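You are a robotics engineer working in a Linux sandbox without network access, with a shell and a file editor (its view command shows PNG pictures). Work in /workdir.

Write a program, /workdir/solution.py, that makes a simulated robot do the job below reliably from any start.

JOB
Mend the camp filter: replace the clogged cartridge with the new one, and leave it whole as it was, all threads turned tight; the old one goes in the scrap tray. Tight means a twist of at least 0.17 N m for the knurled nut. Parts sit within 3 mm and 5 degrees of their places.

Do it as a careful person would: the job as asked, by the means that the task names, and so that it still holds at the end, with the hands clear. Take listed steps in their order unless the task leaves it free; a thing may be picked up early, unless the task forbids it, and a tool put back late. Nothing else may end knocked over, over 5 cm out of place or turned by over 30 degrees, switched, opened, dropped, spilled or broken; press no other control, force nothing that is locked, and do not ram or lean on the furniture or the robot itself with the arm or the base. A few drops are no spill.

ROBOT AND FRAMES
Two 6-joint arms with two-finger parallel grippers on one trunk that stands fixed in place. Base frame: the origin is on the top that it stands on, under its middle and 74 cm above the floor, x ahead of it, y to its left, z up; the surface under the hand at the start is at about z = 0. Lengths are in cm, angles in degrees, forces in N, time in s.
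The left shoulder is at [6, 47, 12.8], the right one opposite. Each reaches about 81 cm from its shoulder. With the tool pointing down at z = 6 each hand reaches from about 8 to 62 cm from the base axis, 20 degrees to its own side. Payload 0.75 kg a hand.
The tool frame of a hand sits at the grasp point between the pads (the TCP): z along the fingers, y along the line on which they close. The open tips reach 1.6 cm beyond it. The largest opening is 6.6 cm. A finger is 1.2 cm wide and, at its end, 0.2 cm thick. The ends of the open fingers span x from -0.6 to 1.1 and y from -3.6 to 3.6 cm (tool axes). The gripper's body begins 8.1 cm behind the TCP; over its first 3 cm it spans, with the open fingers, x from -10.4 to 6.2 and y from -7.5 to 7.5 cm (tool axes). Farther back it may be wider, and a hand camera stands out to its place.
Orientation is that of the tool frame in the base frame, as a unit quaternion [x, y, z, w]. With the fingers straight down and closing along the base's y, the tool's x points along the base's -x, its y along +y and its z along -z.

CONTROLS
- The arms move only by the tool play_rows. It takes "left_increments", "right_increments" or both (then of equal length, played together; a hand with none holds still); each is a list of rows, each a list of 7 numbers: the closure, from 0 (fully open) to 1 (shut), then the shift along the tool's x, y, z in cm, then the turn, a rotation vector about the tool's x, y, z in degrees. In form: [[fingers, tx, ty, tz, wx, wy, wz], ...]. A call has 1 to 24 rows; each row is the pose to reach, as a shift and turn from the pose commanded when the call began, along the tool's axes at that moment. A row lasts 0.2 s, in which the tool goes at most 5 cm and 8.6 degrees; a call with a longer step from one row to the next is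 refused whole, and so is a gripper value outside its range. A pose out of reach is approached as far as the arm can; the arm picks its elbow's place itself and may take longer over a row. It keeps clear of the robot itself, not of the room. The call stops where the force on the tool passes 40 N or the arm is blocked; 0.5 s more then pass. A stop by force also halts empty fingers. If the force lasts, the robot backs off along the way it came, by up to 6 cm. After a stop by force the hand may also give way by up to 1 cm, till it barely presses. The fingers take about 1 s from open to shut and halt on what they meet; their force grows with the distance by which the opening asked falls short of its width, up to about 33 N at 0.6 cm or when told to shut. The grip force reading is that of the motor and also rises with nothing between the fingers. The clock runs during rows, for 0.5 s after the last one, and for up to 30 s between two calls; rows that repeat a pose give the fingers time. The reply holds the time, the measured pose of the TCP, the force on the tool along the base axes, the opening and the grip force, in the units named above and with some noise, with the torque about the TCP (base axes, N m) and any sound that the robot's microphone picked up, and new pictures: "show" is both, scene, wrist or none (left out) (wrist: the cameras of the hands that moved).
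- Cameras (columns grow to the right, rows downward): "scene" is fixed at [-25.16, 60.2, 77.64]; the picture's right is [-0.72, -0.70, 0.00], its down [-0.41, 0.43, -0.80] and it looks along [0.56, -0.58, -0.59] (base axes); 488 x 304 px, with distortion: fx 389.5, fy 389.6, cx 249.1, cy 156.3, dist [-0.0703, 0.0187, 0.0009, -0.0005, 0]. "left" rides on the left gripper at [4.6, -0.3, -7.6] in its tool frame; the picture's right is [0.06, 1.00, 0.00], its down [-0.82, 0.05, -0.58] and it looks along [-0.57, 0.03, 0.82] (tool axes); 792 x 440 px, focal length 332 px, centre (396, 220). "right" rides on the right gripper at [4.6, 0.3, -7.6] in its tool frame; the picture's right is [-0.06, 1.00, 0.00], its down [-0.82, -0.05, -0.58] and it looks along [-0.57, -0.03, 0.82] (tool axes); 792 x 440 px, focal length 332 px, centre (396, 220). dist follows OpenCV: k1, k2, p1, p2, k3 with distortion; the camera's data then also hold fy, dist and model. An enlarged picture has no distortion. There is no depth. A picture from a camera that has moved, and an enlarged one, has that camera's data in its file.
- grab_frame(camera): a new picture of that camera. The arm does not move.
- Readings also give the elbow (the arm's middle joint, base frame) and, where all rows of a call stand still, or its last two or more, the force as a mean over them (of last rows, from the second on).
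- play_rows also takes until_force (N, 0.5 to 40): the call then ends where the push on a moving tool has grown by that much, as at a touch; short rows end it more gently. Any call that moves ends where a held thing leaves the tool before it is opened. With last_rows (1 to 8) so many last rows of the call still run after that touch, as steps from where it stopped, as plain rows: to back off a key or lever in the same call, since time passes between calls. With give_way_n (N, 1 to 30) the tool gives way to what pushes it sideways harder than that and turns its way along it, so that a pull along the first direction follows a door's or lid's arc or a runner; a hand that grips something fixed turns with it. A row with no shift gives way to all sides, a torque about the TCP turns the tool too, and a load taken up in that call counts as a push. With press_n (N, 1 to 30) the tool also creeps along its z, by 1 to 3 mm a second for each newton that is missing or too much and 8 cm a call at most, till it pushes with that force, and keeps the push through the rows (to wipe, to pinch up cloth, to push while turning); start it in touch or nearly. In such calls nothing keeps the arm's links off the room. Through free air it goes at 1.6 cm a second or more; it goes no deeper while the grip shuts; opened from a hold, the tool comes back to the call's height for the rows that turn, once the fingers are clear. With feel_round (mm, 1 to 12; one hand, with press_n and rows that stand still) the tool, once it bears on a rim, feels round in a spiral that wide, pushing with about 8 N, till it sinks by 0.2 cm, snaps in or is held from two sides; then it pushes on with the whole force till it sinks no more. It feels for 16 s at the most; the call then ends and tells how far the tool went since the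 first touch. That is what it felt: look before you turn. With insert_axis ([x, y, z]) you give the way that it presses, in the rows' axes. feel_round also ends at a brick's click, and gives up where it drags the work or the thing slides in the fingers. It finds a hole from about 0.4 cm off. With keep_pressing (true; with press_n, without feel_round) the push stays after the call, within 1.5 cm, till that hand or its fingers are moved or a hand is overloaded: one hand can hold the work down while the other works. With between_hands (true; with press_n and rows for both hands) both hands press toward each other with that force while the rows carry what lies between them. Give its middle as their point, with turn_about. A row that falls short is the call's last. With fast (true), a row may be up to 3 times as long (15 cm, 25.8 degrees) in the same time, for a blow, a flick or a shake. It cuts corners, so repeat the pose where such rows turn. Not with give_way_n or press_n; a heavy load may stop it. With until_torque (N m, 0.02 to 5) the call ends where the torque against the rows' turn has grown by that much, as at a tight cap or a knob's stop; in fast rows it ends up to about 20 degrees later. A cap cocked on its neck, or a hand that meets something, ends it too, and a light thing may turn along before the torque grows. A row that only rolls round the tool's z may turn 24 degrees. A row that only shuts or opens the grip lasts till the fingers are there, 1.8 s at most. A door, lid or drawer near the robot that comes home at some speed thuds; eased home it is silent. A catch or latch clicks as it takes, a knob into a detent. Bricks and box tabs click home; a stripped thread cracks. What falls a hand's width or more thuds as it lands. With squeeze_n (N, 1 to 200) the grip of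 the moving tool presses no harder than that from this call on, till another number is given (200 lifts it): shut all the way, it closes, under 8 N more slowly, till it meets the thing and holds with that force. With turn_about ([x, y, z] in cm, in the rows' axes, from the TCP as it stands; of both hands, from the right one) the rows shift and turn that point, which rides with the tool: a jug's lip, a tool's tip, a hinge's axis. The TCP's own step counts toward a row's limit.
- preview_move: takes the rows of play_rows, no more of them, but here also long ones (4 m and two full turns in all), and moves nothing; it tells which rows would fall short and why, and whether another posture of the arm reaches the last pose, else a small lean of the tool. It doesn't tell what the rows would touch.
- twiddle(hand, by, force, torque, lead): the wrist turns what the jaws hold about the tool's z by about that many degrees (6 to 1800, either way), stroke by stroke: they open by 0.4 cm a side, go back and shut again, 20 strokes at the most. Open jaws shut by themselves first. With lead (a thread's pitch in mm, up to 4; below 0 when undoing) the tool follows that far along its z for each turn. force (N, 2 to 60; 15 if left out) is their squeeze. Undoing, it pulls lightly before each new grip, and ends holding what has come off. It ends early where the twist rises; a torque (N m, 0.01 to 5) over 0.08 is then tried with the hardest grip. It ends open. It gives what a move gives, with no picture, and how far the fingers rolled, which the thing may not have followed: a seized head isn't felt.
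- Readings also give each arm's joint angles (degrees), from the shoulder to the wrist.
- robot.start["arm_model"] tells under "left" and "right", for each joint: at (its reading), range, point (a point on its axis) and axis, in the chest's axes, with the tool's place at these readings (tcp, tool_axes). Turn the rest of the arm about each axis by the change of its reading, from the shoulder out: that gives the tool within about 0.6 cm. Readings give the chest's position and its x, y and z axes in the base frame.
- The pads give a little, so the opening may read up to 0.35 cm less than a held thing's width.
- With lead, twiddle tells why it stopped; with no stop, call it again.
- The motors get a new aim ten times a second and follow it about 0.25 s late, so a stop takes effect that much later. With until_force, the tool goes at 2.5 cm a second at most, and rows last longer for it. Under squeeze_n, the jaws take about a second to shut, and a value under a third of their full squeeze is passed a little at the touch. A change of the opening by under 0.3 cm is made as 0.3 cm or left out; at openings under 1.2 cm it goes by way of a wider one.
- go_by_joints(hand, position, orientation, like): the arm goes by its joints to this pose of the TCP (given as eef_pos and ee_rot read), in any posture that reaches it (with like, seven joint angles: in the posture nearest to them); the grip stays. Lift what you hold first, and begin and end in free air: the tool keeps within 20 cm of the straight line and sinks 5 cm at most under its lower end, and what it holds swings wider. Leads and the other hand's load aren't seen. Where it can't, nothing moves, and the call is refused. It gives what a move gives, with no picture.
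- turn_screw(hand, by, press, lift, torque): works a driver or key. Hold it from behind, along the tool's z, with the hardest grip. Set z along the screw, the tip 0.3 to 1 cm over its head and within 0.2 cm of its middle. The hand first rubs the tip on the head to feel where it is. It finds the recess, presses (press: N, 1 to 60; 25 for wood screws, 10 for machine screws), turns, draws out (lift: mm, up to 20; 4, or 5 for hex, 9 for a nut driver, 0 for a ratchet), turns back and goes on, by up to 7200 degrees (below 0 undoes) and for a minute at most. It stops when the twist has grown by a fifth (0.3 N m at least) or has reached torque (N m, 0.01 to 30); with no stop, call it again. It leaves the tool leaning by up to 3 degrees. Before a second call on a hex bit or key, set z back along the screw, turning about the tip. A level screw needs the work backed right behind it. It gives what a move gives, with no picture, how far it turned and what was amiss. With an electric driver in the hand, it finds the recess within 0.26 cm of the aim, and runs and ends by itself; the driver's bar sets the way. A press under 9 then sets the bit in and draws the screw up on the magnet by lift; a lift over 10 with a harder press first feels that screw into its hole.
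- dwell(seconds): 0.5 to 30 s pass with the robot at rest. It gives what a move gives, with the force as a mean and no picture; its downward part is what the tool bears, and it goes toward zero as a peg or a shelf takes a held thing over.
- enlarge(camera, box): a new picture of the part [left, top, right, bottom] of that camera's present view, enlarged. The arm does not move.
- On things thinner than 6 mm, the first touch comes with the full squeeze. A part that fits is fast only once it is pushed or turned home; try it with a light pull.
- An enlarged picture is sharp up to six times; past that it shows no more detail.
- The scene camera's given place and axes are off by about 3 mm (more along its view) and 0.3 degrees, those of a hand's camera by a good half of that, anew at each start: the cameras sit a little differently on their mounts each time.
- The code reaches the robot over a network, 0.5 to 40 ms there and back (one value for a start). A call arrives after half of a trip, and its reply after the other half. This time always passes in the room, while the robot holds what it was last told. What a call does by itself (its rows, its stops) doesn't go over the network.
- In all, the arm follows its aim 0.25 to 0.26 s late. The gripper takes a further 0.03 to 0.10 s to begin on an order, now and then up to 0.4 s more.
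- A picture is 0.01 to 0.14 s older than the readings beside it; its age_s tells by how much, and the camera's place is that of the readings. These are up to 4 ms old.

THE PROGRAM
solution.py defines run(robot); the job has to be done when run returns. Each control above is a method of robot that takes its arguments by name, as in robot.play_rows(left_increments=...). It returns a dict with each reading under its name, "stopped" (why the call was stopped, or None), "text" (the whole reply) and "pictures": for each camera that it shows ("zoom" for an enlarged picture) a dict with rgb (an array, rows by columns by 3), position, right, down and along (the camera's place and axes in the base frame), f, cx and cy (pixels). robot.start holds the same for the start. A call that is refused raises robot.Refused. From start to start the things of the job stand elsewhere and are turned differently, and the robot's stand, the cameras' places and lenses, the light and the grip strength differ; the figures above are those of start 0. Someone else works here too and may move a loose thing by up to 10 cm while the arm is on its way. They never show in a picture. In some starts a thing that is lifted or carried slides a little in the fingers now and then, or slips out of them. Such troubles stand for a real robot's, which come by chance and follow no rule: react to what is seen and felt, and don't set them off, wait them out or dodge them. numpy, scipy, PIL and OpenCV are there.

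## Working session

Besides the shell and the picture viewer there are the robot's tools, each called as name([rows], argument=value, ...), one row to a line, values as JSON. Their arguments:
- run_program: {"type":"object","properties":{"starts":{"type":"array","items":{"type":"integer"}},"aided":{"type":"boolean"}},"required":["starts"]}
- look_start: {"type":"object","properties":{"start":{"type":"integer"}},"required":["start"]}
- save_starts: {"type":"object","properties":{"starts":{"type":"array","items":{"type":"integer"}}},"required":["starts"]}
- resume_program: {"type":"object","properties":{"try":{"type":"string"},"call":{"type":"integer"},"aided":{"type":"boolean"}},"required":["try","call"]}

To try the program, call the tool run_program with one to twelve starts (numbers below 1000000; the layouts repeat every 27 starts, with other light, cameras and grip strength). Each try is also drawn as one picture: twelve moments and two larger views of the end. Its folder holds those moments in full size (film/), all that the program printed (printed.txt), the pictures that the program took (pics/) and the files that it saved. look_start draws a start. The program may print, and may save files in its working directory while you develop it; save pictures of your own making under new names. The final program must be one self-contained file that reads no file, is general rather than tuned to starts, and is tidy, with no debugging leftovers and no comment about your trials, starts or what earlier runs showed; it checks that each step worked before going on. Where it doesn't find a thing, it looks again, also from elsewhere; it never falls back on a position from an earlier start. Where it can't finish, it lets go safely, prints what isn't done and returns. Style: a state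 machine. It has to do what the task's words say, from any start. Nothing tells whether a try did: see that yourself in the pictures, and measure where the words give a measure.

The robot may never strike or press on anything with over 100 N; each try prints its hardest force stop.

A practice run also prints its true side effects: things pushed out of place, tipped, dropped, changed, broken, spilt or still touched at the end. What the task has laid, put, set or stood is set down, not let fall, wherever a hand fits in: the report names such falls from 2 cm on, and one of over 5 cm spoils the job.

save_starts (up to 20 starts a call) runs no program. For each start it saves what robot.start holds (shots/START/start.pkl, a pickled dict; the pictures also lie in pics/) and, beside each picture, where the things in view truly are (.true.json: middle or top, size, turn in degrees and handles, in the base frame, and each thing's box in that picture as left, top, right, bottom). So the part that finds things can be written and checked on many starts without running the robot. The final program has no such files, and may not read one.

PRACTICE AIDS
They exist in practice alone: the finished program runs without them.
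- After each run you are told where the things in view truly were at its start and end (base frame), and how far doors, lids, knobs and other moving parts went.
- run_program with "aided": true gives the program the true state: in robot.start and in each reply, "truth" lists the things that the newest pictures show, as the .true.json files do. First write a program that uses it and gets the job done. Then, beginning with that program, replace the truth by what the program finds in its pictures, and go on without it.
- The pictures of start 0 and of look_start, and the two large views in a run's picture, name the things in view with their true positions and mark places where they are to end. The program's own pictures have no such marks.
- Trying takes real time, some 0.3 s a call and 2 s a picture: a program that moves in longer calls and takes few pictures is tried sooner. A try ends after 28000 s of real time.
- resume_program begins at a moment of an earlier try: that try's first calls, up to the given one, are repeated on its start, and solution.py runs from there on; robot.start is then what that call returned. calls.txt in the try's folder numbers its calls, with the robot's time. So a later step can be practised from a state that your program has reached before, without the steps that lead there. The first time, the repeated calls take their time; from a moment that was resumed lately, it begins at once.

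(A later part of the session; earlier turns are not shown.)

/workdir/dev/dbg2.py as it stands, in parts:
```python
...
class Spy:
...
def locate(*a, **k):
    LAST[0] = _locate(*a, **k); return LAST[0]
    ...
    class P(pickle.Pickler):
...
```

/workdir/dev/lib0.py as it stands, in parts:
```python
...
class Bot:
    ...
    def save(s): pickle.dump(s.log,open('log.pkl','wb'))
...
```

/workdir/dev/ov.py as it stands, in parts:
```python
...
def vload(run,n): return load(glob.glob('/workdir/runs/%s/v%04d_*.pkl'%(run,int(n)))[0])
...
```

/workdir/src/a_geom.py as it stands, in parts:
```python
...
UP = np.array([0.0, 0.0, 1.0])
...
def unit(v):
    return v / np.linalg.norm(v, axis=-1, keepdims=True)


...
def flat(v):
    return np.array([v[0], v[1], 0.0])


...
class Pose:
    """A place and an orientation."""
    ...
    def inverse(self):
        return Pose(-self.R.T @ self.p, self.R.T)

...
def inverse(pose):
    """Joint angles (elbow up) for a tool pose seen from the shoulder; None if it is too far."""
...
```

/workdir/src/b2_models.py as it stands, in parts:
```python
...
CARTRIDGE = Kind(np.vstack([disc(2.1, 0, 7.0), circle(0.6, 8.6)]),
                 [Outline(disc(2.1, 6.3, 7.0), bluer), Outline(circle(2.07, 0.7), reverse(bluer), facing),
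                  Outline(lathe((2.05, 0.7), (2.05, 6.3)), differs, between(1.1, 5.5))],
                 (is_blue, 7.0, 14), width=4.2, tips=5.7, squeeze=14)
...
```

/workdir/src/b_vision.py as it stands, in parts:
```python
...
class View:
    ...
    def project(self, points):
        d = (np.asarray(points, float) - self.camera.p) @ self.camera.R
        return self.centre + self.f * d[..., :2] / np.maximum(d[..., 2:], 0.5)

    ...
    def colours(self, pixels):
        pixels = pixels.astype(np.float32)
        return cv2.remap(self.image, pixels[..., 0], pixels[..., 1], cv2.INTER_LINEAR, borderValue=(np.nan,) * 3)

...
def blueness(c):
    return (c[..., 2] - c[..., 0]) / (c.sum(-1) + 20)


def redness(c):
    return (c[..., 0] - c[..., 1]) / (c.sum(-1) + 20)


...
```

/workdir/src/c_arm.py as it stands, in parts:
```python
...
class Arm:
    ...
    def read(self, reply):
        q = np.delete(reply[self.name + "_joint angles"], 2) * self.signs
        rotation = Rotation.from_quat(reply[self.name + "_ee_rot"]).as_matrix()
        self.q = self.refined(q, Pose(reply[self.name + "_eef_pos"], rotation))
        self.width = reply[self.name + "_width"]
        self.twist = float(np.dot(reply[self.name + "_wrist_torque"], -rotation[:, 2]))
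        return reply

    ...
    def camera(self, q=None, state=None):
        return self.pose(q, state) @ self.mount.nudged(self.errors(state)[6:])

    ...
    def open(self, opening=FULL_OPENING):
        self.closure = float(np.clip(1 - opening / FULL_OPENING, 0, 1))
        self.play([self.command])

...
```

View /workdir/start0/pics/000_scene.png

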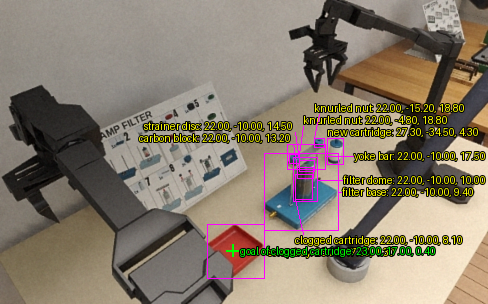

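```bash
cd /workdir && ls runs | tail -20 && sed 's/ tilt 0 \[.*//; s/ short .*//' runs/019_start0/log.txt | cut -c1-170 | head -150
```

```text
007_start21
008_start8
009_start8
010_start8
011_start8
012_start8
013_start8
014_start8
015_start8
016_start8
017_start8
018_start0
018_start14
018_start20
018_start4
019_start0
019_start14
019_start20
019_start4
020_start4
[0 0s] == STATE survey 09:30:56
[18 17s] calibrate l 
[20 19s]  filter l True 68/1.00 F [22.6  -9.09] 88.7 err [0.6  0.91] -1.3
[22 21s]  filter l True 76/0.99 F [ 22.76 -10.31] 88.9 err [ 0.76 -0.31] -1.1
[24 24s]  filter l True 122/1.00 F [ 22.89 -10.28] 89.0 err [ 0.89 -0.28] -1.0
[26 26s]  filter l True 64/1.00 F [ 22.85 -10.38] 88.8 err [ 0.85 -0.38] -1.2
[39 40s] calibrate r 
[41 42s]  filter r True 92/0.95 F [ 22.81 -10.32] 88.7 err [ 0.81 -0.32] -1.3
[43 44s]  filter r True 175/0.99 F [ 22.94 -10.25] 88.9 err [ 0.94 -0.25] -1.1
[45 47s]  filter r True 104/0.91 F [ 23.02 -10.34] 89.0 err [ 1.02 -0.34] -1.0
[47 49s]  filter r True 76/0.96 F [ 23.07 -10.25] 89.1 err [ 1.07 -0.25] -0.9
[48 52s] spot scrap tray True [24.07 16.91 -0.13] true [23.0, 17.0, 1.3] tilt 0 err [ 1.07 -0.09 -0.18] yaw err -1.0
[48 52s] spot new cartridge True [ 28.11 -35.04  -0.28] true [27.3, -34.5, 4.3] tilt 0 err [ 0.81 -0.54 -0.28]
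[48 52s] == STATE make_room 09:31:43
[48 52s] == STATE draw_near 09:31:43
[48 52s] slide P[ 23.07 -10.25   0.  ]
[48 52s] == STATE take_apart 09:31:43
[48 52s] unscrew near nut
[52 58s]  filter r True 170/1.00 F [ 23.11 -10.18] 89.1 err [ 1.11 -0.18] -0.9
[55 60s]  filter r True 185/0.98 F [ 23.11 -10.17] 89.1 err [ 1.11 -0.17] -0.9
[57 62s]  filter r True 92/1.00 F [ 22.99 -10.22] 89.0 err [ 0.99 -0.22] -1.0
[59 64s]  filter r True 200/1.00 F [ 23.   -10.18] 89.0 err [ 1.   -0.18] -1.0
[61 66s]  filter r True 119/0.95 F [ 23.04 -10.18] 89.1 err [ 1.04 -0.18] -0.9
[63 67s]  filter r True 105/1.00 F [ 23.05 -10.17] 89.1 err [ 1.05 -0.17] -0.9
[65 69s]  settled [-0.01  0.02  0.01] [0.05 0.07 0.09]
[66 70s]  shut 2.32 18.1 F [5.8, 13.5, 5.9]
[67 74s]  roll -300 q6 -148.1 lag -0.8 twist -0.03 2.32 F [6.2, 13.7, 3.3]
[71 79s]  filter r True 117/1.00 F [ 23.05 -10.2 ] 89.0 err [ 1.05 -0.2 ] -1.0
[77 84s]  settled [ 0.02 -0.04 -0.17] [-0.26 -0.03 -0.13]
[78 86s]  shut 2.17 18.3 F [0.1, 4.5, 2.5]
[79 89s]  roll -300 q6 -148.4 lag -0.5 twist -0.04 2.17 F [-0.2, 2.1, 3.0]
[83 94s]  filter r True 113/1.00 F [ 23.05 -10.19] 88.8 err [ 1.05 -0.19] -1.2
[89 98s]  settled [ 0.05 -0.04 -0.23] [0.03 0.18 0.03]
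[90 100s]  shut 2.28 17.2 F [-1.4, 2.6, 3.0]
[91 103s]  roll -300 q6 -148.5 lag -0.7 twist -0.04 2.28 F [-0.4, -0.9, -0.7]
[95 109s]  filter r True 114/0.95 F [ 23.07 -10.21] 89.0 err [ 1.07 -0.21] -1.0
[96 110s]  settled [-0.    0.02 -0.01] [ 0.13  0.18 -0.07]
[97 112s]  shut 2.28 17.5 F [1.9, 6.3, -0.5]
[98 115s]  roll -300 q6 -147.4 lag -1.0 twist -0.02 2.28 F [0.1, -0.8, -8.6]
[102 121s]  filter r True 118/0.94 F [ 23.07 -10.26] 88.6 err [ 1.07 -0.16] -1.4
[108 126s]  settled [ 0.01 -0.03  0.09] [-0.22  0.1  -0.02]
[109 127s]  shut 2.17 18.0 F [1.9, -0.9, 0.3]
[110 130s]  roll -300 q6 -148.2 lag -0.9 twist -0.03 2.17 F [-1.1, -2.7, 0.2]
[114 135s]  filter r True 125/0.95 F [ 23.1  -10.22] 88.5 err [ 1.1  -0.12] -1.5
[118 139s]  settled [ 0.02  0.01 -0.08] [-0.01 -0.02  0.15]
[119 140s]  shut 2.32 18.4 F [0.9, 1.5, -0.3]
[120 143s]  roll -300 q6 -148.3 lag -0.6 twist -0.05 2.32 F [-0.2, 0.3, 0.0]
[124 149s]  filter r True 122/0.94 F [ 23.12 -10.19] 88.5 err [ 1.12 -0.09] -1.5
[128 152s]  settled [0.06 0.07 0.03] [ 0.38 -0.01 -0.05]
[129 153s]  shut 2.2 19.4 F [0.0, 3.4, 1.6]
[130 157s]  roll -300 q6 -148.2 lag -0.9 twist -0.04 2.17 F [0.1, 0.1, 1.0]
[134 162s]  filter r True 131/1.00 F [ 23.16 -10.16] 88.3 err [ 1.16 -0.06] -1.7
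[135 163s]  settled [-0.01 -0.    0.03] [ 0.14 -0.05 -0.03]
[136 165s]  shut 2.24 18.1 F [-4.8, -10.9, 0.8]
[137 168s]  roll -300 q6 -148.1 lag -0.6 twist -0.01 2.24 F [-4.7, -9.2, -0.5]
[138 170s]  nod -0.50 -> -0.39 z 20.89 F [0.9, 3.4, -4.7]
[141 172s]  sees near nut True 102/0.78 [ 0.2  -0.01  1.64] tilt [-2.66 -1.76] true [22.0, -15.4, 21.8] tilt 1 err [ 1.34 -0.05  0.32]
[141 172s]  sees near nut True 89/0.68 [ 0.1  -0.01  1.71] tilt [-0.42  0.06] true [22.0, -15.4, 21.8] tilt 1 err [ 1.28 -0.08  0.25]
[141 172s] set_down r near nut [ 39.72 -18.74   0.  ] 0.00
[145 181s]  sees near nut True 128/0.98 [0.17 0.01 1.64] tilt [ 0.4  -1.19] true [39.1, -18.4, 4.3] tilt 1 err [ 0.71 -0.26  0.16]
[145 181s]  sees near nut True 125/0.95 [ 0.15 -0.01  1.64] tilt [-0.23 -0.3 ] true [39.1, -18.4, 4.3] tilt 1 err [ 0.72 -0.27  0.16]
[147 184s]  nod 0.35 -> 0.12 z 1.80 F [-8.6, -7.6, 4.3]
[151 188s]  sees near nut True 139/0.84 [ 39.74 -18.76   0.25] tilt [ 0. -0.] true [39.1, -18.5, 0.9] tilt 0 err [ 0.64 -0.26  0.2 ]
[151 188s] == STATE take_apart 09:35:28
[151 188s] unscrew far nut
[156 196s]  filter r True 69/1.00 F [ 23.12 -10.25] 88.8 err [ 1.12 -0.15] -1.2
[159 198s]  filter r True 67/1.00 F [ 23.12 -10.25] 88.8 err [ 1.12 -0.15] -1.2
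[161 200s]  filter r True 199/0.94 F [ 23.14 -10.27] 89.0 err [ 1.14 -0.17] -1.0
[163 202s]  filter r True 72/1.00 F [ 23.14 -10.26] 89.0 err [ 1.14 -0.16] -1.0
[165 204s]  filter r True 102/0.91 F [ 23.18 -10.13] 89.0 err [ 1.18 -0.03] -1.0
[167 205s]  filter r True 174/0.99 F [ 23.21 -10.12] 89.0 err [ 1.21 -0.02] -1.0
[173 210s]  settled [ 0.1  -0.01  0.18] [ 0.53 -0.39 -0.37]
[174 211s]  shut 2.24 17.4 F [-3.5, -6.7, -1.6]
[175 215s]  roll -300 q6 -147.9 lag -0.6 twist -0.04 2.17 F [-0.1, -0.1, -0.1]
[179 220s]  filter r True 174/0.99 F [ 23.2 -10.1] 88.6 err [1.2 0. ] -1.4
[184 224s]  settled [-0.01 -0.19 -0.04] [-0.68  0.21  0.04]
[185 225s]  shut 2.24 18.3 F [-4.5, -10.5, -4.5]
[186 229s]  roll -300 q6 -148.6 lag -0.5 twist -0.08 2.2 F [4.2, 14.1, 9.2]
[190 234s]  filter r True 170/0.99 F [ 23.22 -10.06] 88.6 err [1.22 0.04] -1.4
[194 237s]  settled [-0.   -0.01 -0.09] [-0.01  0.01 -0.  ]
[195 238s]  shut 2.32 18.3 F [-2.2, -3.6, -1.2]
[196 242s]  roll -300 q6 -148.7 lag -0.3 twist 0.02 2.32 F [0.6, 5.3, 1.2]
[200 247s]  filter r True 172/0.99 F [ 23.23 -10.09] 88.6 err [1.23 0.01] -1.4
[204 250s]  settled [0.04 0.07 0.14] [ 0.24 -0.36  0.25]
[205 251s]  shut 2.2 17.2 F [-6.1, -9.9, -4.9]
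[206 255s]  roll -300 q6 -148.5 lag -0.5 twist -0.01 2.17 F [-2.1, -1.7, 0.3]
[210 260s]  filter r True 175/0.99 F [ 23.23 -10.09] 88.7 err [1.23 0.01] -1.3
[213 263s]  settled [ 0.01 -0.02  0.  ] [-0.07 -0.32 -0.14]
[214 264s]  shut 2.28 18.5 F [4.7, 12.1, 10.3]
[215 268s]  roll -300 q6 -148.3 lag -0.5 twist -0.01 2.28 F [-3.1, -5.7, 0.1]
[219 273s]  filter r True 173/0.99 F [ 23.23 -10.08] 88.6 err [1.23 0.02] -1.4
[224 277s]  settled [-0.11 -0.03  0.12] [-0.02  0.6  -0.24]
[225 278s]  shut 2.32 18.0 F [0.4, 3.5, -0.4]
[226 281s]  roll -300 q6 -148.1 lag -0.6 twist -0.04 2.32 F [-2.9, -5.0, 0.2]
[230 287s]  filter r True 170/0.99 F [ 23.23 -10.08] 88.8 err [1.23 0.02] -1.2
[235 291s]  settled [ 0.    0.02 -0.04] [ 0.1  -0.19  0.04]
[236 292s]  shut 2.17 18.2 F [-3.4, -8.0, -1.9]
[237 296s]  roll -300 q6 -148.1 lag -0.6 twist -0.06 2.17 F [-0.3, 1.5, 1.2]
[241 302s]  filter r True 172/0.99 F [ 23.24 -10.05] 88.8 err [1.24 0.05] -1.2
[245 305s]  settled [-0.   -0.02  0.16] [-0.12 -0.02  0.08]
[246 306s]  shut 2.28 18.1 F [0.7, 3.8, 0.7]
[247 310s]  roll -300 q6 -148.4 lag -0.6 twist 0.00 2.28 F [-0.8, -1.4, -0.4]
[248 311s]  nod -0.50 -> -0.39 z 21.11 F [2.7, 6.4, -2.7]
[251 313s]  sees far nut True 85/0.64 [ 0.25 -0.02  1.82] tilt [-0.96 -2.89] true [22.0, -4.9, 21.7] tilt 1 err [1.53 0.1  0.24]
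[251 313s]  sees far nut True 79/0.59 [0.16 0.01 1.89] tilt [ 0.26 -0.2 ] true [22.0, -4.9, 21.7] tilt 1 err [1.49 0.05 0.17]
[251 313s] set_down r far nut [ 38.9  -32.38   0.  ] 44.00
[255 324s]  sees far nut True 122/0.92 [0.21 0.03 1.85] tilt [ 1.24 -0.35] true [38.3, -31.9, 4.3] tilt 1 err [ 0.68 -0.45  0.27]
[255 324s]  sees far nut True 118/0.88 [ 0.19 -0.    1.85] tilt [-0.14 -0.03] true [38.3, -31.9, 4.3] tilt 1 err [ 0.69 -0.46  0.27]
[257 328s]  nod 0.35 -> 0.08 z 2.08 F [-4.5, -1.8, 7.5]
[261 331s]  sees far nut True 139/0.86 [ 38.82 -32.46   0.35] tilt [0. 0.] true [38.1, -32.0, 0.9] tilt 0 err [ 0.72 -0.46  0.3 ]
[261 331s] == STATE take_apart 09:39:16
[261 331s] take r yoke
[261 331s]  close_on r yoke 88.79 None
[266 338s]   filter r True 131/1.00 F [ 23.25 -10.07] 88.8 err [1.25 0.03] -1.2
[266 338s]   sees yoke True 174/0.82 [-0.3   0.1  17.13] tilt [-0.   -0.01] true [22.0, -10.1, 17.5] tilt 0 err [ 1.15 -0.26  0.13] yaw err -1.2
[268 340s]   filter r True 120/1.00 F [ 23.24 -10.07] 88.8 err [1.24 0.03] -1.2
[268 340s]   sees yoke True 201/0.84 [-0.27  0.09 17.07] tilt [-0.   -0.03] true [22.0, -10.1, 17.5] tilt 0 err [ 1.14 -0.24  0.07] yaw err -1.2
[274 344s]   settled [-0.   -0.01  0.01] [-0.06  0.1   0.25]
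[275 346s]   shut 2.55 14.2 F [-0.5, 0.2, 0.1]
[277 349s] set_down r yoke [ 36.01 -47.02   0.  ] 0.00
[280 354s]  sees yoke True 189/0.95 [ 0.18 -0.01  1.91] tilt [-0.74  0.34] true [35.5, -46.8, 3.9] tilt 0 err [ 0.45 -0.3  -0.01] yaw err -0.3
[280 354s]  sees yoke True 167/0.84 [ 0.08 -0.    1.86] tilt [ 0.54 -0.02] true [35.5, -46.8, 3.9] tilt 0 err [ 0.56 -0.3   0.04] yaw err -0.3
[282 357s]  nod 0.35 -> 0.21 z 1.91 F [-3.4, 1.3, 5.1]
[283 358s]  nod 0.35 -> 0.01 z 1.90 F [-9.6, 0.5, 7.8]
[287 362s]  sees yoke True 190/0.90 [ 36.08 -47.14  -0.1 ] tilt [-0.01  0.  ] true [35.3, -46.8, 0.5] tilt 0 err [ 0.78 -0.34 -0.1 ] yaw err -0.2
[287 362s] == STATE take_apart 09:39:45
[287 362s] take r dome
[287 362s]  close_on r dome 58.82 None
[292 370s]   filter r True 148/0.94 F [ 23.02 -10.13] 88.6 err [ 1.02 -0.03] -1.4
[292 370s]   sees dome True 136/0.53 [0.   0.01 2.78] tilt [ 0.02 -0.  ] true [22.0, -10.1, 10.0] tilt 0 err [ 1.01 -0.02 -0.22]
[294 372s]   filter r True 173/0.90 F [ 23.01 -10.13] 88.5 err [ 1.01 -0.03] -1.5
[294 372s]   sees dome True 170/0.61 [-0.01  0.01  2.86] tilt [ 0.03 -0.  ] true [22.0, -10.1, 10.0] tilt 0 err [ 1.   -0.04 -0.14]
[296 374s]   settled [-0.02 -0.01 -0.07] [ 0.01 -0.02 -0.05]
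[297 376s]   shut 2.7 19.2 F [-0.3, 4.9, 0.4]
[299 381s] set_down r dome [ 48.31 -59.15   0.  ] -16.00
[302 388s]  sees dome True 167/0.80 [ 2.09 -0.02 14.26] tilt [-0.06  0.03] true [47.8, -58.9, 10.4] tilt 0 err [ 0.55 -0.41 -0.2 ]
[302 388s]  sees dome True 158/0.76 [ 2.16 -0.01 14.31] tilt [ 0.33 -0.13] true [47.8, -58.9, 10.4] tilt 0 err [ 0.54 -0.41 -0.25]
[304 390s]  nod 0.35 -> 0.34 z 14.32 F [-8.9, 2.7, -1.0]
[305 391s]  nod 0.35 -> 0.05 z 14.27 F [-10.3, 3.0, 2.0]
[309 395s]  sees dome True 144/0.56 [ 48.37 -59.13  -0.26] tilt [0.02 0.  ] true [47.8, -58.7, 7.0] tilt 0 err [ 0.57 -0.43 -0.26]
[309 395s] == STATE take_apart 09:40:23
[309 395s] take r strainer
[309 395s]  close_on r strainer 58.52 None
[314 404s]   filter r True 249/0.94 F [ 23.02 -10.14] 88.6 err [ 1.02 -0.04] -1.4
[314 404s]   sees strainer True 250/0.97 [-0.01 -0.01 13.92] tilt [0. 0.] true [22.1, -10.1, 14.5] tilt 0 err [ 0.93 -0.05 -0.08]
[316 406s]   filter r True 250/0.93 F [ 23.03 -10.14] 88.6 err [ 1.03 -0.04] -1.4
[316 406s]   sees strainer True 291/0.99 [-0.01 -0.01 13.92] tilt [0.01 0.01] true [22.1, -10.1, 14.5] tilt 0 err [ 0.94 -0.05 -0.08]
[320 409s]   settled [-0.05 -0.    0.04] [ 0.07  0.22 -0.13]
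[321 411s]   shut 4.33 9.4 F [1.9, 3.6, 0.7]
[323 414s] set_down r strainer [ 49.05 -37.87   0.  ] 12.00
```

```bash
cd /workdir && sed 's/ tilt 0 \[.*//; s/ short .*//' runs/019_start0/log.txt | cut -c1-170 | sed -n 150,200p; grep -h "cartridge" runs/019_start*/log.txt | cut -c1-200 | head -50; ls runs/019_start20 | tr '\n' ' ' | cut -c1-1500
```

```text
[323 414s] set_down r strainer [ 49.05 -37.87   0.  ] 12.00
[327 420s]  sees strainer True 238/0.97 [ 0.09 -0.02  1.94] tilt [0.09 0.13] true [48.4, -37.5, 4.2] tilt 0 err [ 0.79 -0.45 -0.12]
[327 420s]  sees strainer True 239/0.97 [ 0.09 -0.02  1.94] tilt [-0.03  0.18] true [48.4, -37.5, 4.2] tilt 0 err [ 0.79 -0.45 -0.13]
[329 423s]  nod 0.35 -> 0.29 z 1.96 F [-4.9, -0.5, 2.9]
[330 424s]  nod 0.35 -> 0.20 z 1.76 F [-8.0, -0.2, 4.5]
[331 425s]  nod 0.35 -> 0.01 z 1.75 F [-1.5, 0.1, 8.6]
[335 429s]  sees strainer True 256/0.99 [ 48.97 -37.97  -0.2 ] tilt [0. 0.] true [48.2, -37.6, 0.5] tilt 0 err [ 0.77 -0.37 -0.2 ]
[335 429s] == STATE take_apart 09:40:56
[335 429s] take r carbon block
[335 429s]  close_on r carbon block 58.64 None
[340 437s]   filter r True 282/0.92 F [ 23.02 -10.12] 88.6 err [ 1.02 -0.02] -1.4
[340 437s]   sees carbon block True 116/0.82 [-0.03 -0.01 11.43] tilt [0. 0.] true [22.0, -10.1, 13.2] tilt 0 err [ 1.03 -0.05 -0.17]
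[342 439s]   filter r True 289/0.91 F [ 23.02 -10.11] 88.6 err [ 1.02 -0.01] -1.4
[342 439s]   sees carbon block True 140/0.81 [-0.04 -0.01 11.45] tilt [0.01 0.01] true [22.0, -10.1, 13.2] tilt 0 err [ 1.03 -0.05 -0.15]
[349 444s]   settled [-0.01  0.06 -0.12] [0.05 0.17 0.12]
[350 446s]   shut 4.33 13.1 F [-0.3, -2.4, -0.2]
[352 449s] set_down r carbon block [ 33.42 -59.22   0.  ] -44.00
[355 455s]  sees carbon block True 128/0.99 [ 0.06 -0.02  2.45] tilt [-0.36  0.39] true [33.1, -59.0, 5.4] tilt 1 err [ 0.64 -0.27 -0.06]
[355 455s]  sees carbon block True 127/1.00 [ 0.06 -0.02  2.45] tilt [-0.37 -0.08] true [33.1, -59.0, 5.4] tilt 1 err [ 0.64 -0.28 -0.06]
[357 458s]  nod 0.35 -> 0.29 z 2.43 F [-3.8, 1.3, 2.9]
[358 459s]  nod 0.35 -> 0.09 z 2.34 F [-8.3, 3.8, 5.2]
[362 463s]  sees carbon block True 138/0.96 [ 33.48 -59.18  -0.12] tilt [ 0. -0.] true [32.8, -58.9, 1.6] tilt 0 err [ 0.68 -0.28 -0.12]
[362 463s] == STATE take_apart 09:41:28
[362 463s] take r seal ring
[362 463s]  close_on r seal ring 58.65 None
[367 472s]   filter r True 365/0.91 F [ 23.01 -10.11] 88.7 err [ 1.01 -0.01] -1.3
[367 472s]   sees seal ring False 0/0.00 [ 0.   0.  10.8] tilt [0. 0.] true [21.9, -10.1, 11.2] tilt 0 err [ 1.11 -0.01  0.  ]
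[367 472s] Traceback (most recent call last):
  File "solution.py", line 1624, in run
    JOB[0] = Job(SPY[0]); JOB[0].run()
                          ~~~~~~~~~~^^
  File "solution.py", line 1506, in run
    state = self.step(state)
  File "solution.py", line 1614, in step
    return _step(job, state)
  File "solution.py", line 1509, in step
    return state()
  File "solution.py", line 1421, in take_apart
    self.unscrew(part) if part in self.nuts else self.take(self.arm, part)
                                                 ~~~~~~~~~^^^^^^^^^^^^^^^^
  File "solution.py", line 1571, in g
    try: r = f(self, *a, **k)
             ~^^^^^^^^^^^^^^^
  File "solution.py", line 1086, in take
    self.note(part, arm, self.close_on(arm, part, yaw, lean))
                         ~~~~~~~~~~~~~^^^^^^^^^^^^^^^^^^^^^^
  File "solution.py", line 1571, in g
    try: r = f(self, *a, **k)
             ~^^^^^^^^^^^^^^^
  File "solution.py", line 1066, in close_on
    raise Trouble(f"the {part.name} is not under the hand")
[48 52s] spot new cartridge True [ 28.11 -35.04  -0.28] true [27.3, -34.5, 4.3] tilt 0 err [ 0.81 -0.54 -0.28]
[48 50s] spot new cartridge True [ 31.48 -35.58  -0.2 ] true [31.7, -35.2, 4.3] tilt 0 err [-0.22 -0.38 -0.2 ]
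[48 52s] spot new cartridge True [ 48.22 -18.55  -0.47] true [48.8, -18.1, 4.3] tilt 0 err [-0.58 -0.45 -0.47]
[48 52s] take r new cartridge
[48 52s]  find r new cartridge
[50 55s]   sees new cartridge True 70/0.78 [ 48.3  -18.08  -0.05] tilt [-0.01 -0.01] true [48.8, -18.1, 4.3] tilt 0 err [-0.5   0.02 -0.05]
[50 55s]  close_on r new cartridge 124.36 0.00
[54 61s]   sees new cartridge True 157/0.78 [ 48.49 -18.44   0.59] tilt [-0.01 -0.01] true [48.8, -18.1, 4.3] tilt 0 err [-0.31 -0.34  0.59]
[56 63s]   sees new cartridge True 147/0.63 [ 48.5  -18.48   0.57] tilt [-0.   -0.02] true [48.8, -18.1, 4.3] tilt 0 err [-0.3  -0.38  0.57]
[64 72s] set_down r new cartridge [ 17.12 -12.76   0.  ] 72.00
[67 78s]  sees new cartridge True 116/0.63 [0.29 0.04 7.46] tilt [0.32 0.06] true [17.2, -12.0, 7.7] tilt 3 err [-0.06 -0.89  0.09]
[67 78s]  sees new cartridge True 115/0.62 [0.3  0.   7.45] tilt [0.01 0.28] true [17.2, -12.0, 7.7] tilt 3 err [-0.05 -0.89  0.09]
[73 84s]  sees new cartridge True 133/0.73 [ 17.29 -12.56   0.09] tilt [ 0. -0.] true [17.4, -11.8, 4.3] tilt 0 err [-0.11 -0.76  0.09]
[48 51s] spot new cartridge True [ 14.91 -12.95  -0.18] true [15.3, -13.3, 4.3] tilt 0 err [-0.39  0.35 -0.18]
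[48 51s] take r new cartridge
[48 51s]  find r new cartridge
[50 54s]   sees new cartridge True 66/0.74 [ 14.94 -12.96  -0.24] tilt [ 0. -0.] true [15.3, -13.3, 4.3] tilt 0 err [-0.36  0.34 -0.24]
[50 54s]  close_on r new cartridge 10.29 0.00
[54 60s]   sees new cartridge True 150/0.80 [ 15.05 -13.01  -0.07] tilt [-0.  0.] true [15.3, -13.3, 4.3] tilt 0 err [-0.25  0.29 -0.07]
[56 62s]   sees new cartridge True 166/0.74 [ 15.07 -13.01  -0.03] tilt [0.   0.01] true [15.3, -13.3, 4.3] tilt 0 err [-0.23  0.29 -0.03]
[63 70s] set_down r new cartridge [ 41.61 -21.13   0.  ] 36.00
[66 76s]  sees new cartridge True 149/0.83 [0.08 0.   7.28] tilt [-0.84 -0.68] true [41.8, -21.9, 7.7] tilt 0 err [-0.04  0.9   0.21]
[66 76s]  sees new cartridge True 128/0.72 [ 0.22 -0.01  7.24] tilt [-0.05 -0.01] true [41.8, -21.9, 7.7] tilt 0 err [-0.08  0.87  0.25]
[72 82s]  sees new cartridge True 153/0.82 [ 41.58 -21.11   0.19] tilt [-0.01 -0.  ] true [41.7, -22.0, 4.3] tilt 0 err [-0.12  0.89  0.19]
calls.txt film film.png log.txt pics printed.txt s0000_survey.pk s0048_make_room.pk s0073_draw_near.pk solution.py v0008_l.pkl v0010_l.pkl v0012_l.pkl v0014_l.pkl v0016_l.pkl v0018_l.pkl v0020_l.pkl v0022_l.pkl v0024_l.pkl v0026_l.pkl v0029_r.pkl v0031_r.pkl v0033_r.pkl v0035_r.pkl v0037_r.pkl v0039_r.pkl v0041_r.pkl v0043_r.pkl v0045_r.pkl v0047_r.pkl v0050_r.pkl v0054_r.pkl v0056_r.pkl v0067_r.pkl v0073_r.pkl v0078_r.pkl 
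```

```bash
cd /workdir && python3 dev/ov.py 3 400 019_start20:54:new 019_start20:56:new 019_start20:67:new 019_start4:54:new 019_start4:56:new 019_start4:66:new
```

```text
019_start20:54:new [ 0.12 -0.28  0.63  0.72  0.62 -0.5 ] 165 0.83
019_start20:56:new [-0.08  0.06 -0.02  1.06  0.98 -0.11] 166 0.72
019_start20:67:new [-0.03 -0.09 -0.05  0.43  0.19  0.03] 116 0.63
019_start4:54:new [ 0.11 -0.07  0.17 -0.1  -0.04  0.13] 150 0.8
019_start4:56:new [ 0.   -0.01  0.05 -0.18  0.09  0.31] 172 0.76
019_start4:66:new [ 0.13  0.08 -0.03  0.71 -0.83 -0.77] 135 0.76
```

View /workdir/pics/m.png

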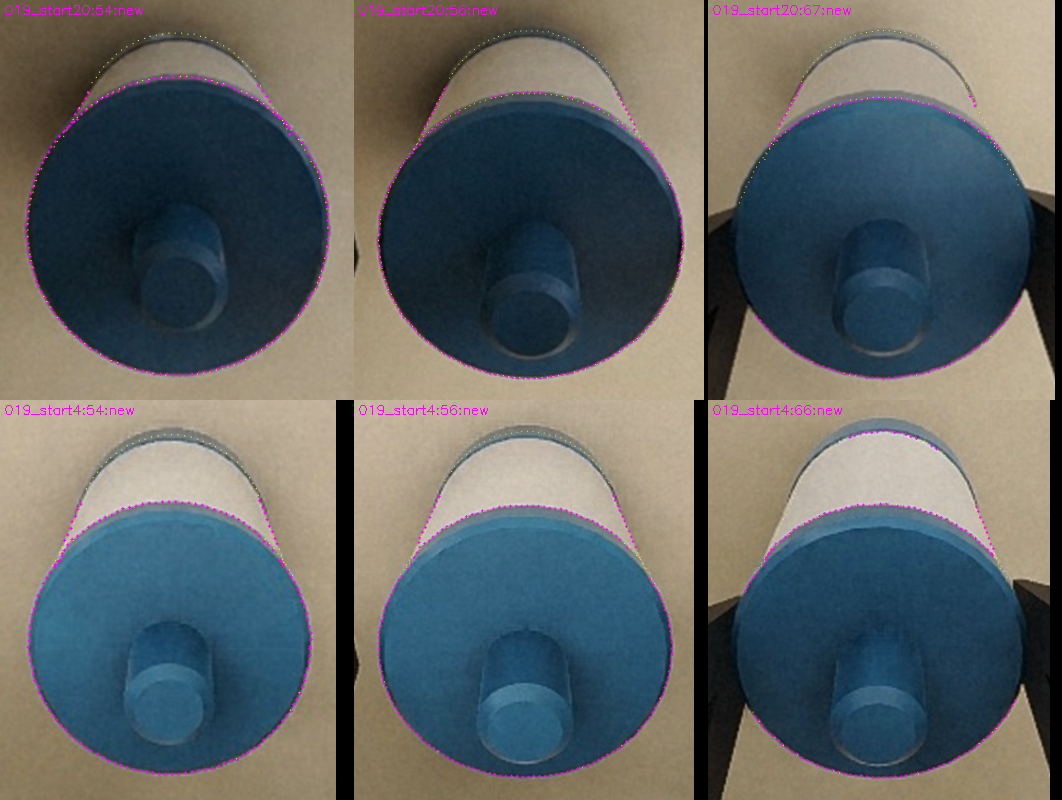

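```bash
cd /workdir && python3 dev/ov.py 2 700 019_start0:367:- 019_start14:$(ls runs/019_start14/v*_r.pkl | tail -1 | sed 's/.*v0*//; s/_r.pkl//'):- ; python3 -c "
from PIL import Image
im=Image.open('/workdir/pics/m.png'); print(im.size); im.resize((im.size[0]//2,im.size[1]//2)).save('/workdir/pics/m.png')"
```

```text
(2800, 778)
```

View /workdir/pics/m.png

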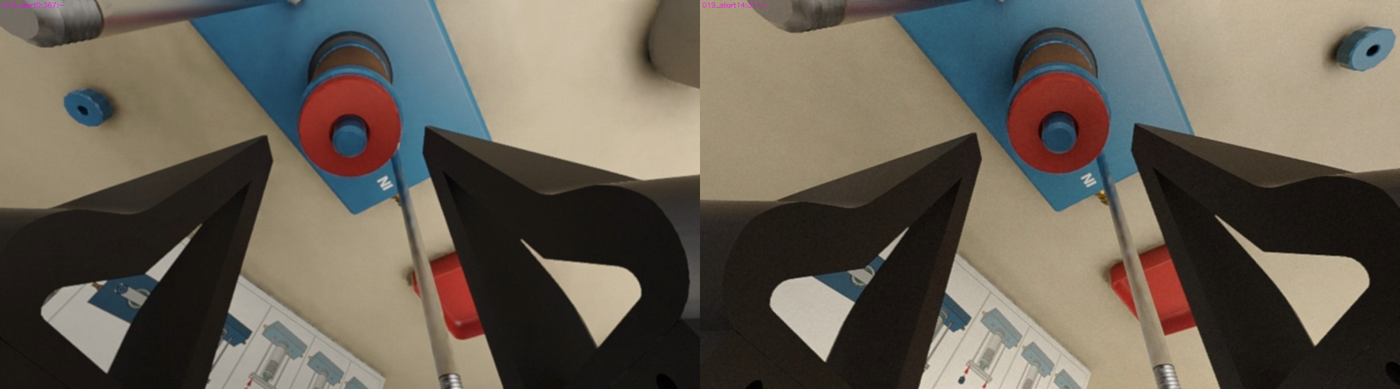

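```bash
cd /workdir && cat > dev/p1.py <<'E'
exec(open('/workdir/dev/ov.py').read().split("if __name__")[0])
def prof(run,n,name):
    v=vload(run,n); on,p,R=v.parts[name]; P=Pose(p,R)
    if 'new' in name: P=locate(v,CARTRIDGE.edges,P,[.5,.5,.5,3,3,3],search=16).pose
    d=unit(flat(P.inverse()(v.camera.p)))
    print(run,n)
    pts=[d*1.7+7*UP,d*2.05+6.95*UP]+[d*2.08+z*UP for z in (6.8,6.6,6.4,6.1,5.8,5,3,1.5,1.0,.5,.2,-.2,-1)]
    c=v.colours(v.project(P(np.array(pts)))[None])[0]
    print(' R',np.round(c[:,0]).astype(int)); print(' b',np.round(blueness(c)*100).astype(int)); print(' r',np.round(redness(c)*100).astype(int))
for r,ns in (('019_start20',(50,54,56,67,73)),('019_start4',(50,54,56,66,72))):
    for n in ns: prof(r,n,'new cartridge')
prof('019_start0',367,'clogged cartridge')
E
python3 dev/p1.py
```

```text
019_start20 50
 R [ 39  52  60  70  99 173 182 178 167 152  84  62  74 103 134]
 b [27 23 18 12  5 -1 -4 -4 -5 -1  4  6  1 -5 -8]
 r [-16 -15 -12  -9  -5   0   2   2   1   0  -3  -4  -1   1   3]
019_start20 54
 R [ 21  32  33  51  82 113 134 137 129  77  75  80  84  86  88]
 b [ 27  22  20  11   4  -3  -6  -7  -7   0  -4  -8  -9 -10 -11]
 r [-16 -13 -11  -7  -3   1   2   3   2   0   2   3   4   4   4]
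019_start20 56
 R [ 18  35  37  74  78 151 153 151 146  58  66  68  75  86  94]
 b [ 30  22  18   7   1  -5  -7  -7  -7  -1   3  -2  -6 -10 -12]
 r [-18 -13 -11  -4  -2   2   3   3   3   1  -2   0   2   4   5]
019_start20 67
 R [ 54  62  57  62  88 116 170 172 175  89 123 145 158 157 159]
 b [22 20 23 21 10 -1 -4 -5 -5  3 -1 -6 -8 -9 -8]
 r [-13 -13 -16 -14  -7   0   1   2   2  -2   0   3   3   4   3]
019_start20 73
 R [ 63  63  67  94 122 163 187 184 176  96 113 119 141 160 163]
 b [21 22 19 11  3 -4 -5 -6 -6 -1 -1 -4 -6 -7 -8]
 r [-14 -15 -13  -7  -2   1   2   2   2   0   0   1   2   3   3]
019_start4 50
 R [ 77  57  71  82 112 195 197 195 187 182 111  77  88  96 176]
 b [20 22 16 11  4 -2 -4 -5 -4 -4  2  6  2 -3 -7]
 r [-14 -15 -11  -8  -3   1   2   2   2   1  -2  -3  -2   0   2]
019_start4 54
 R [ 64  67  93 112 123 203 207 206 193 170 120 119 122 154 167]
 b [22 23 14  7  2 -3 -4 -4 -4  0  3  1 -1 -5 -7]
 r [-15 -16  -9  -4  -2   1   2   1   2  -1  -2  -1   0   2   3]
019_start4 56
 R [ 55  63 100 111 112 205 204 209 198 119 113 119 119 175 171]
 b [25 24 12  7  2 -4 -4 -4 -4  3  4 -2 -4 -5 -7]
 r [-16 -16  -8  -5  -2   1   2   2   2  -3  -4   0   1   2   3]
019_start4 66
 R [ 32  64  84  95 112 198 200 200 201 204 198  98 116 115 153]
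 b [30 23 15 11  4 -3 -3 -3 -3 -3  1  8  8  6 -3]
 r [-19 -15 -10  -7  -3   1   1   2   1   1  -1  -5  -5  -4   0]
019_start4 72
 R [ 43  65  81  92 110 199 195 203 184 181 155  82  91  93 120]
 b [27 23 16 11  4 -2 -4 -4 -3 -3  1  8  7  3 -6]
 r [-16 -15 -11  -7  -2   1   2   2   1   1   0  -5  -4  -2   2]
019_start0 367
 R [152  68  71  76  72  45  62  80  68  57  57  45  31  32  58]
 b [-38  12  18  17  19  25  10 -22 -18  -6  14  24  29  26   5]
 r [ 35  -4 -12 -12 -13 -14  -4  12  12   6  -7 -15 -18 -15  -4]
```

```bash
cd /workdir && python3 dev/ov.py 4 330 019_start0:52:near 019_start0:63:near 019_start0:114:near 019_start0:145:near 019_start0:151:near 019_start0:255:far 019_start14:52:near 019_start14:57:near
```

```text
019_start0:52:near [-0.23 -0.23  0.49  0.25  0.43  0.83] 134 0.8
019_start0:63:near [ 0.16  0.36  0.27  1.58  0.25 -0.54] 163 0.82
019_start0:114:near [ 0.18  0.32  0.23  1.51 -2.12 -0.96] 153 0.81
019_start0:145:near [-0.08  0.02  0.07  0.79  0.74 -0.38] 129 0.98
019_start0:151:near [-0.01  0.02  0.28  0.7   0.56  0.84] 143 0.87
019_start0:255:far [-0.05 -0.03  0.05  0.37  1.3  -0.2 ] 124 0.93
019_start14:52:near [-0.39 -0.32  0.35 -1.25 -2.24  0.32] 131 0.78
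019_start14:57:near [ 0.22 -0.05  0.37  2.72 -3.12 -0.41] 119 0.61
```

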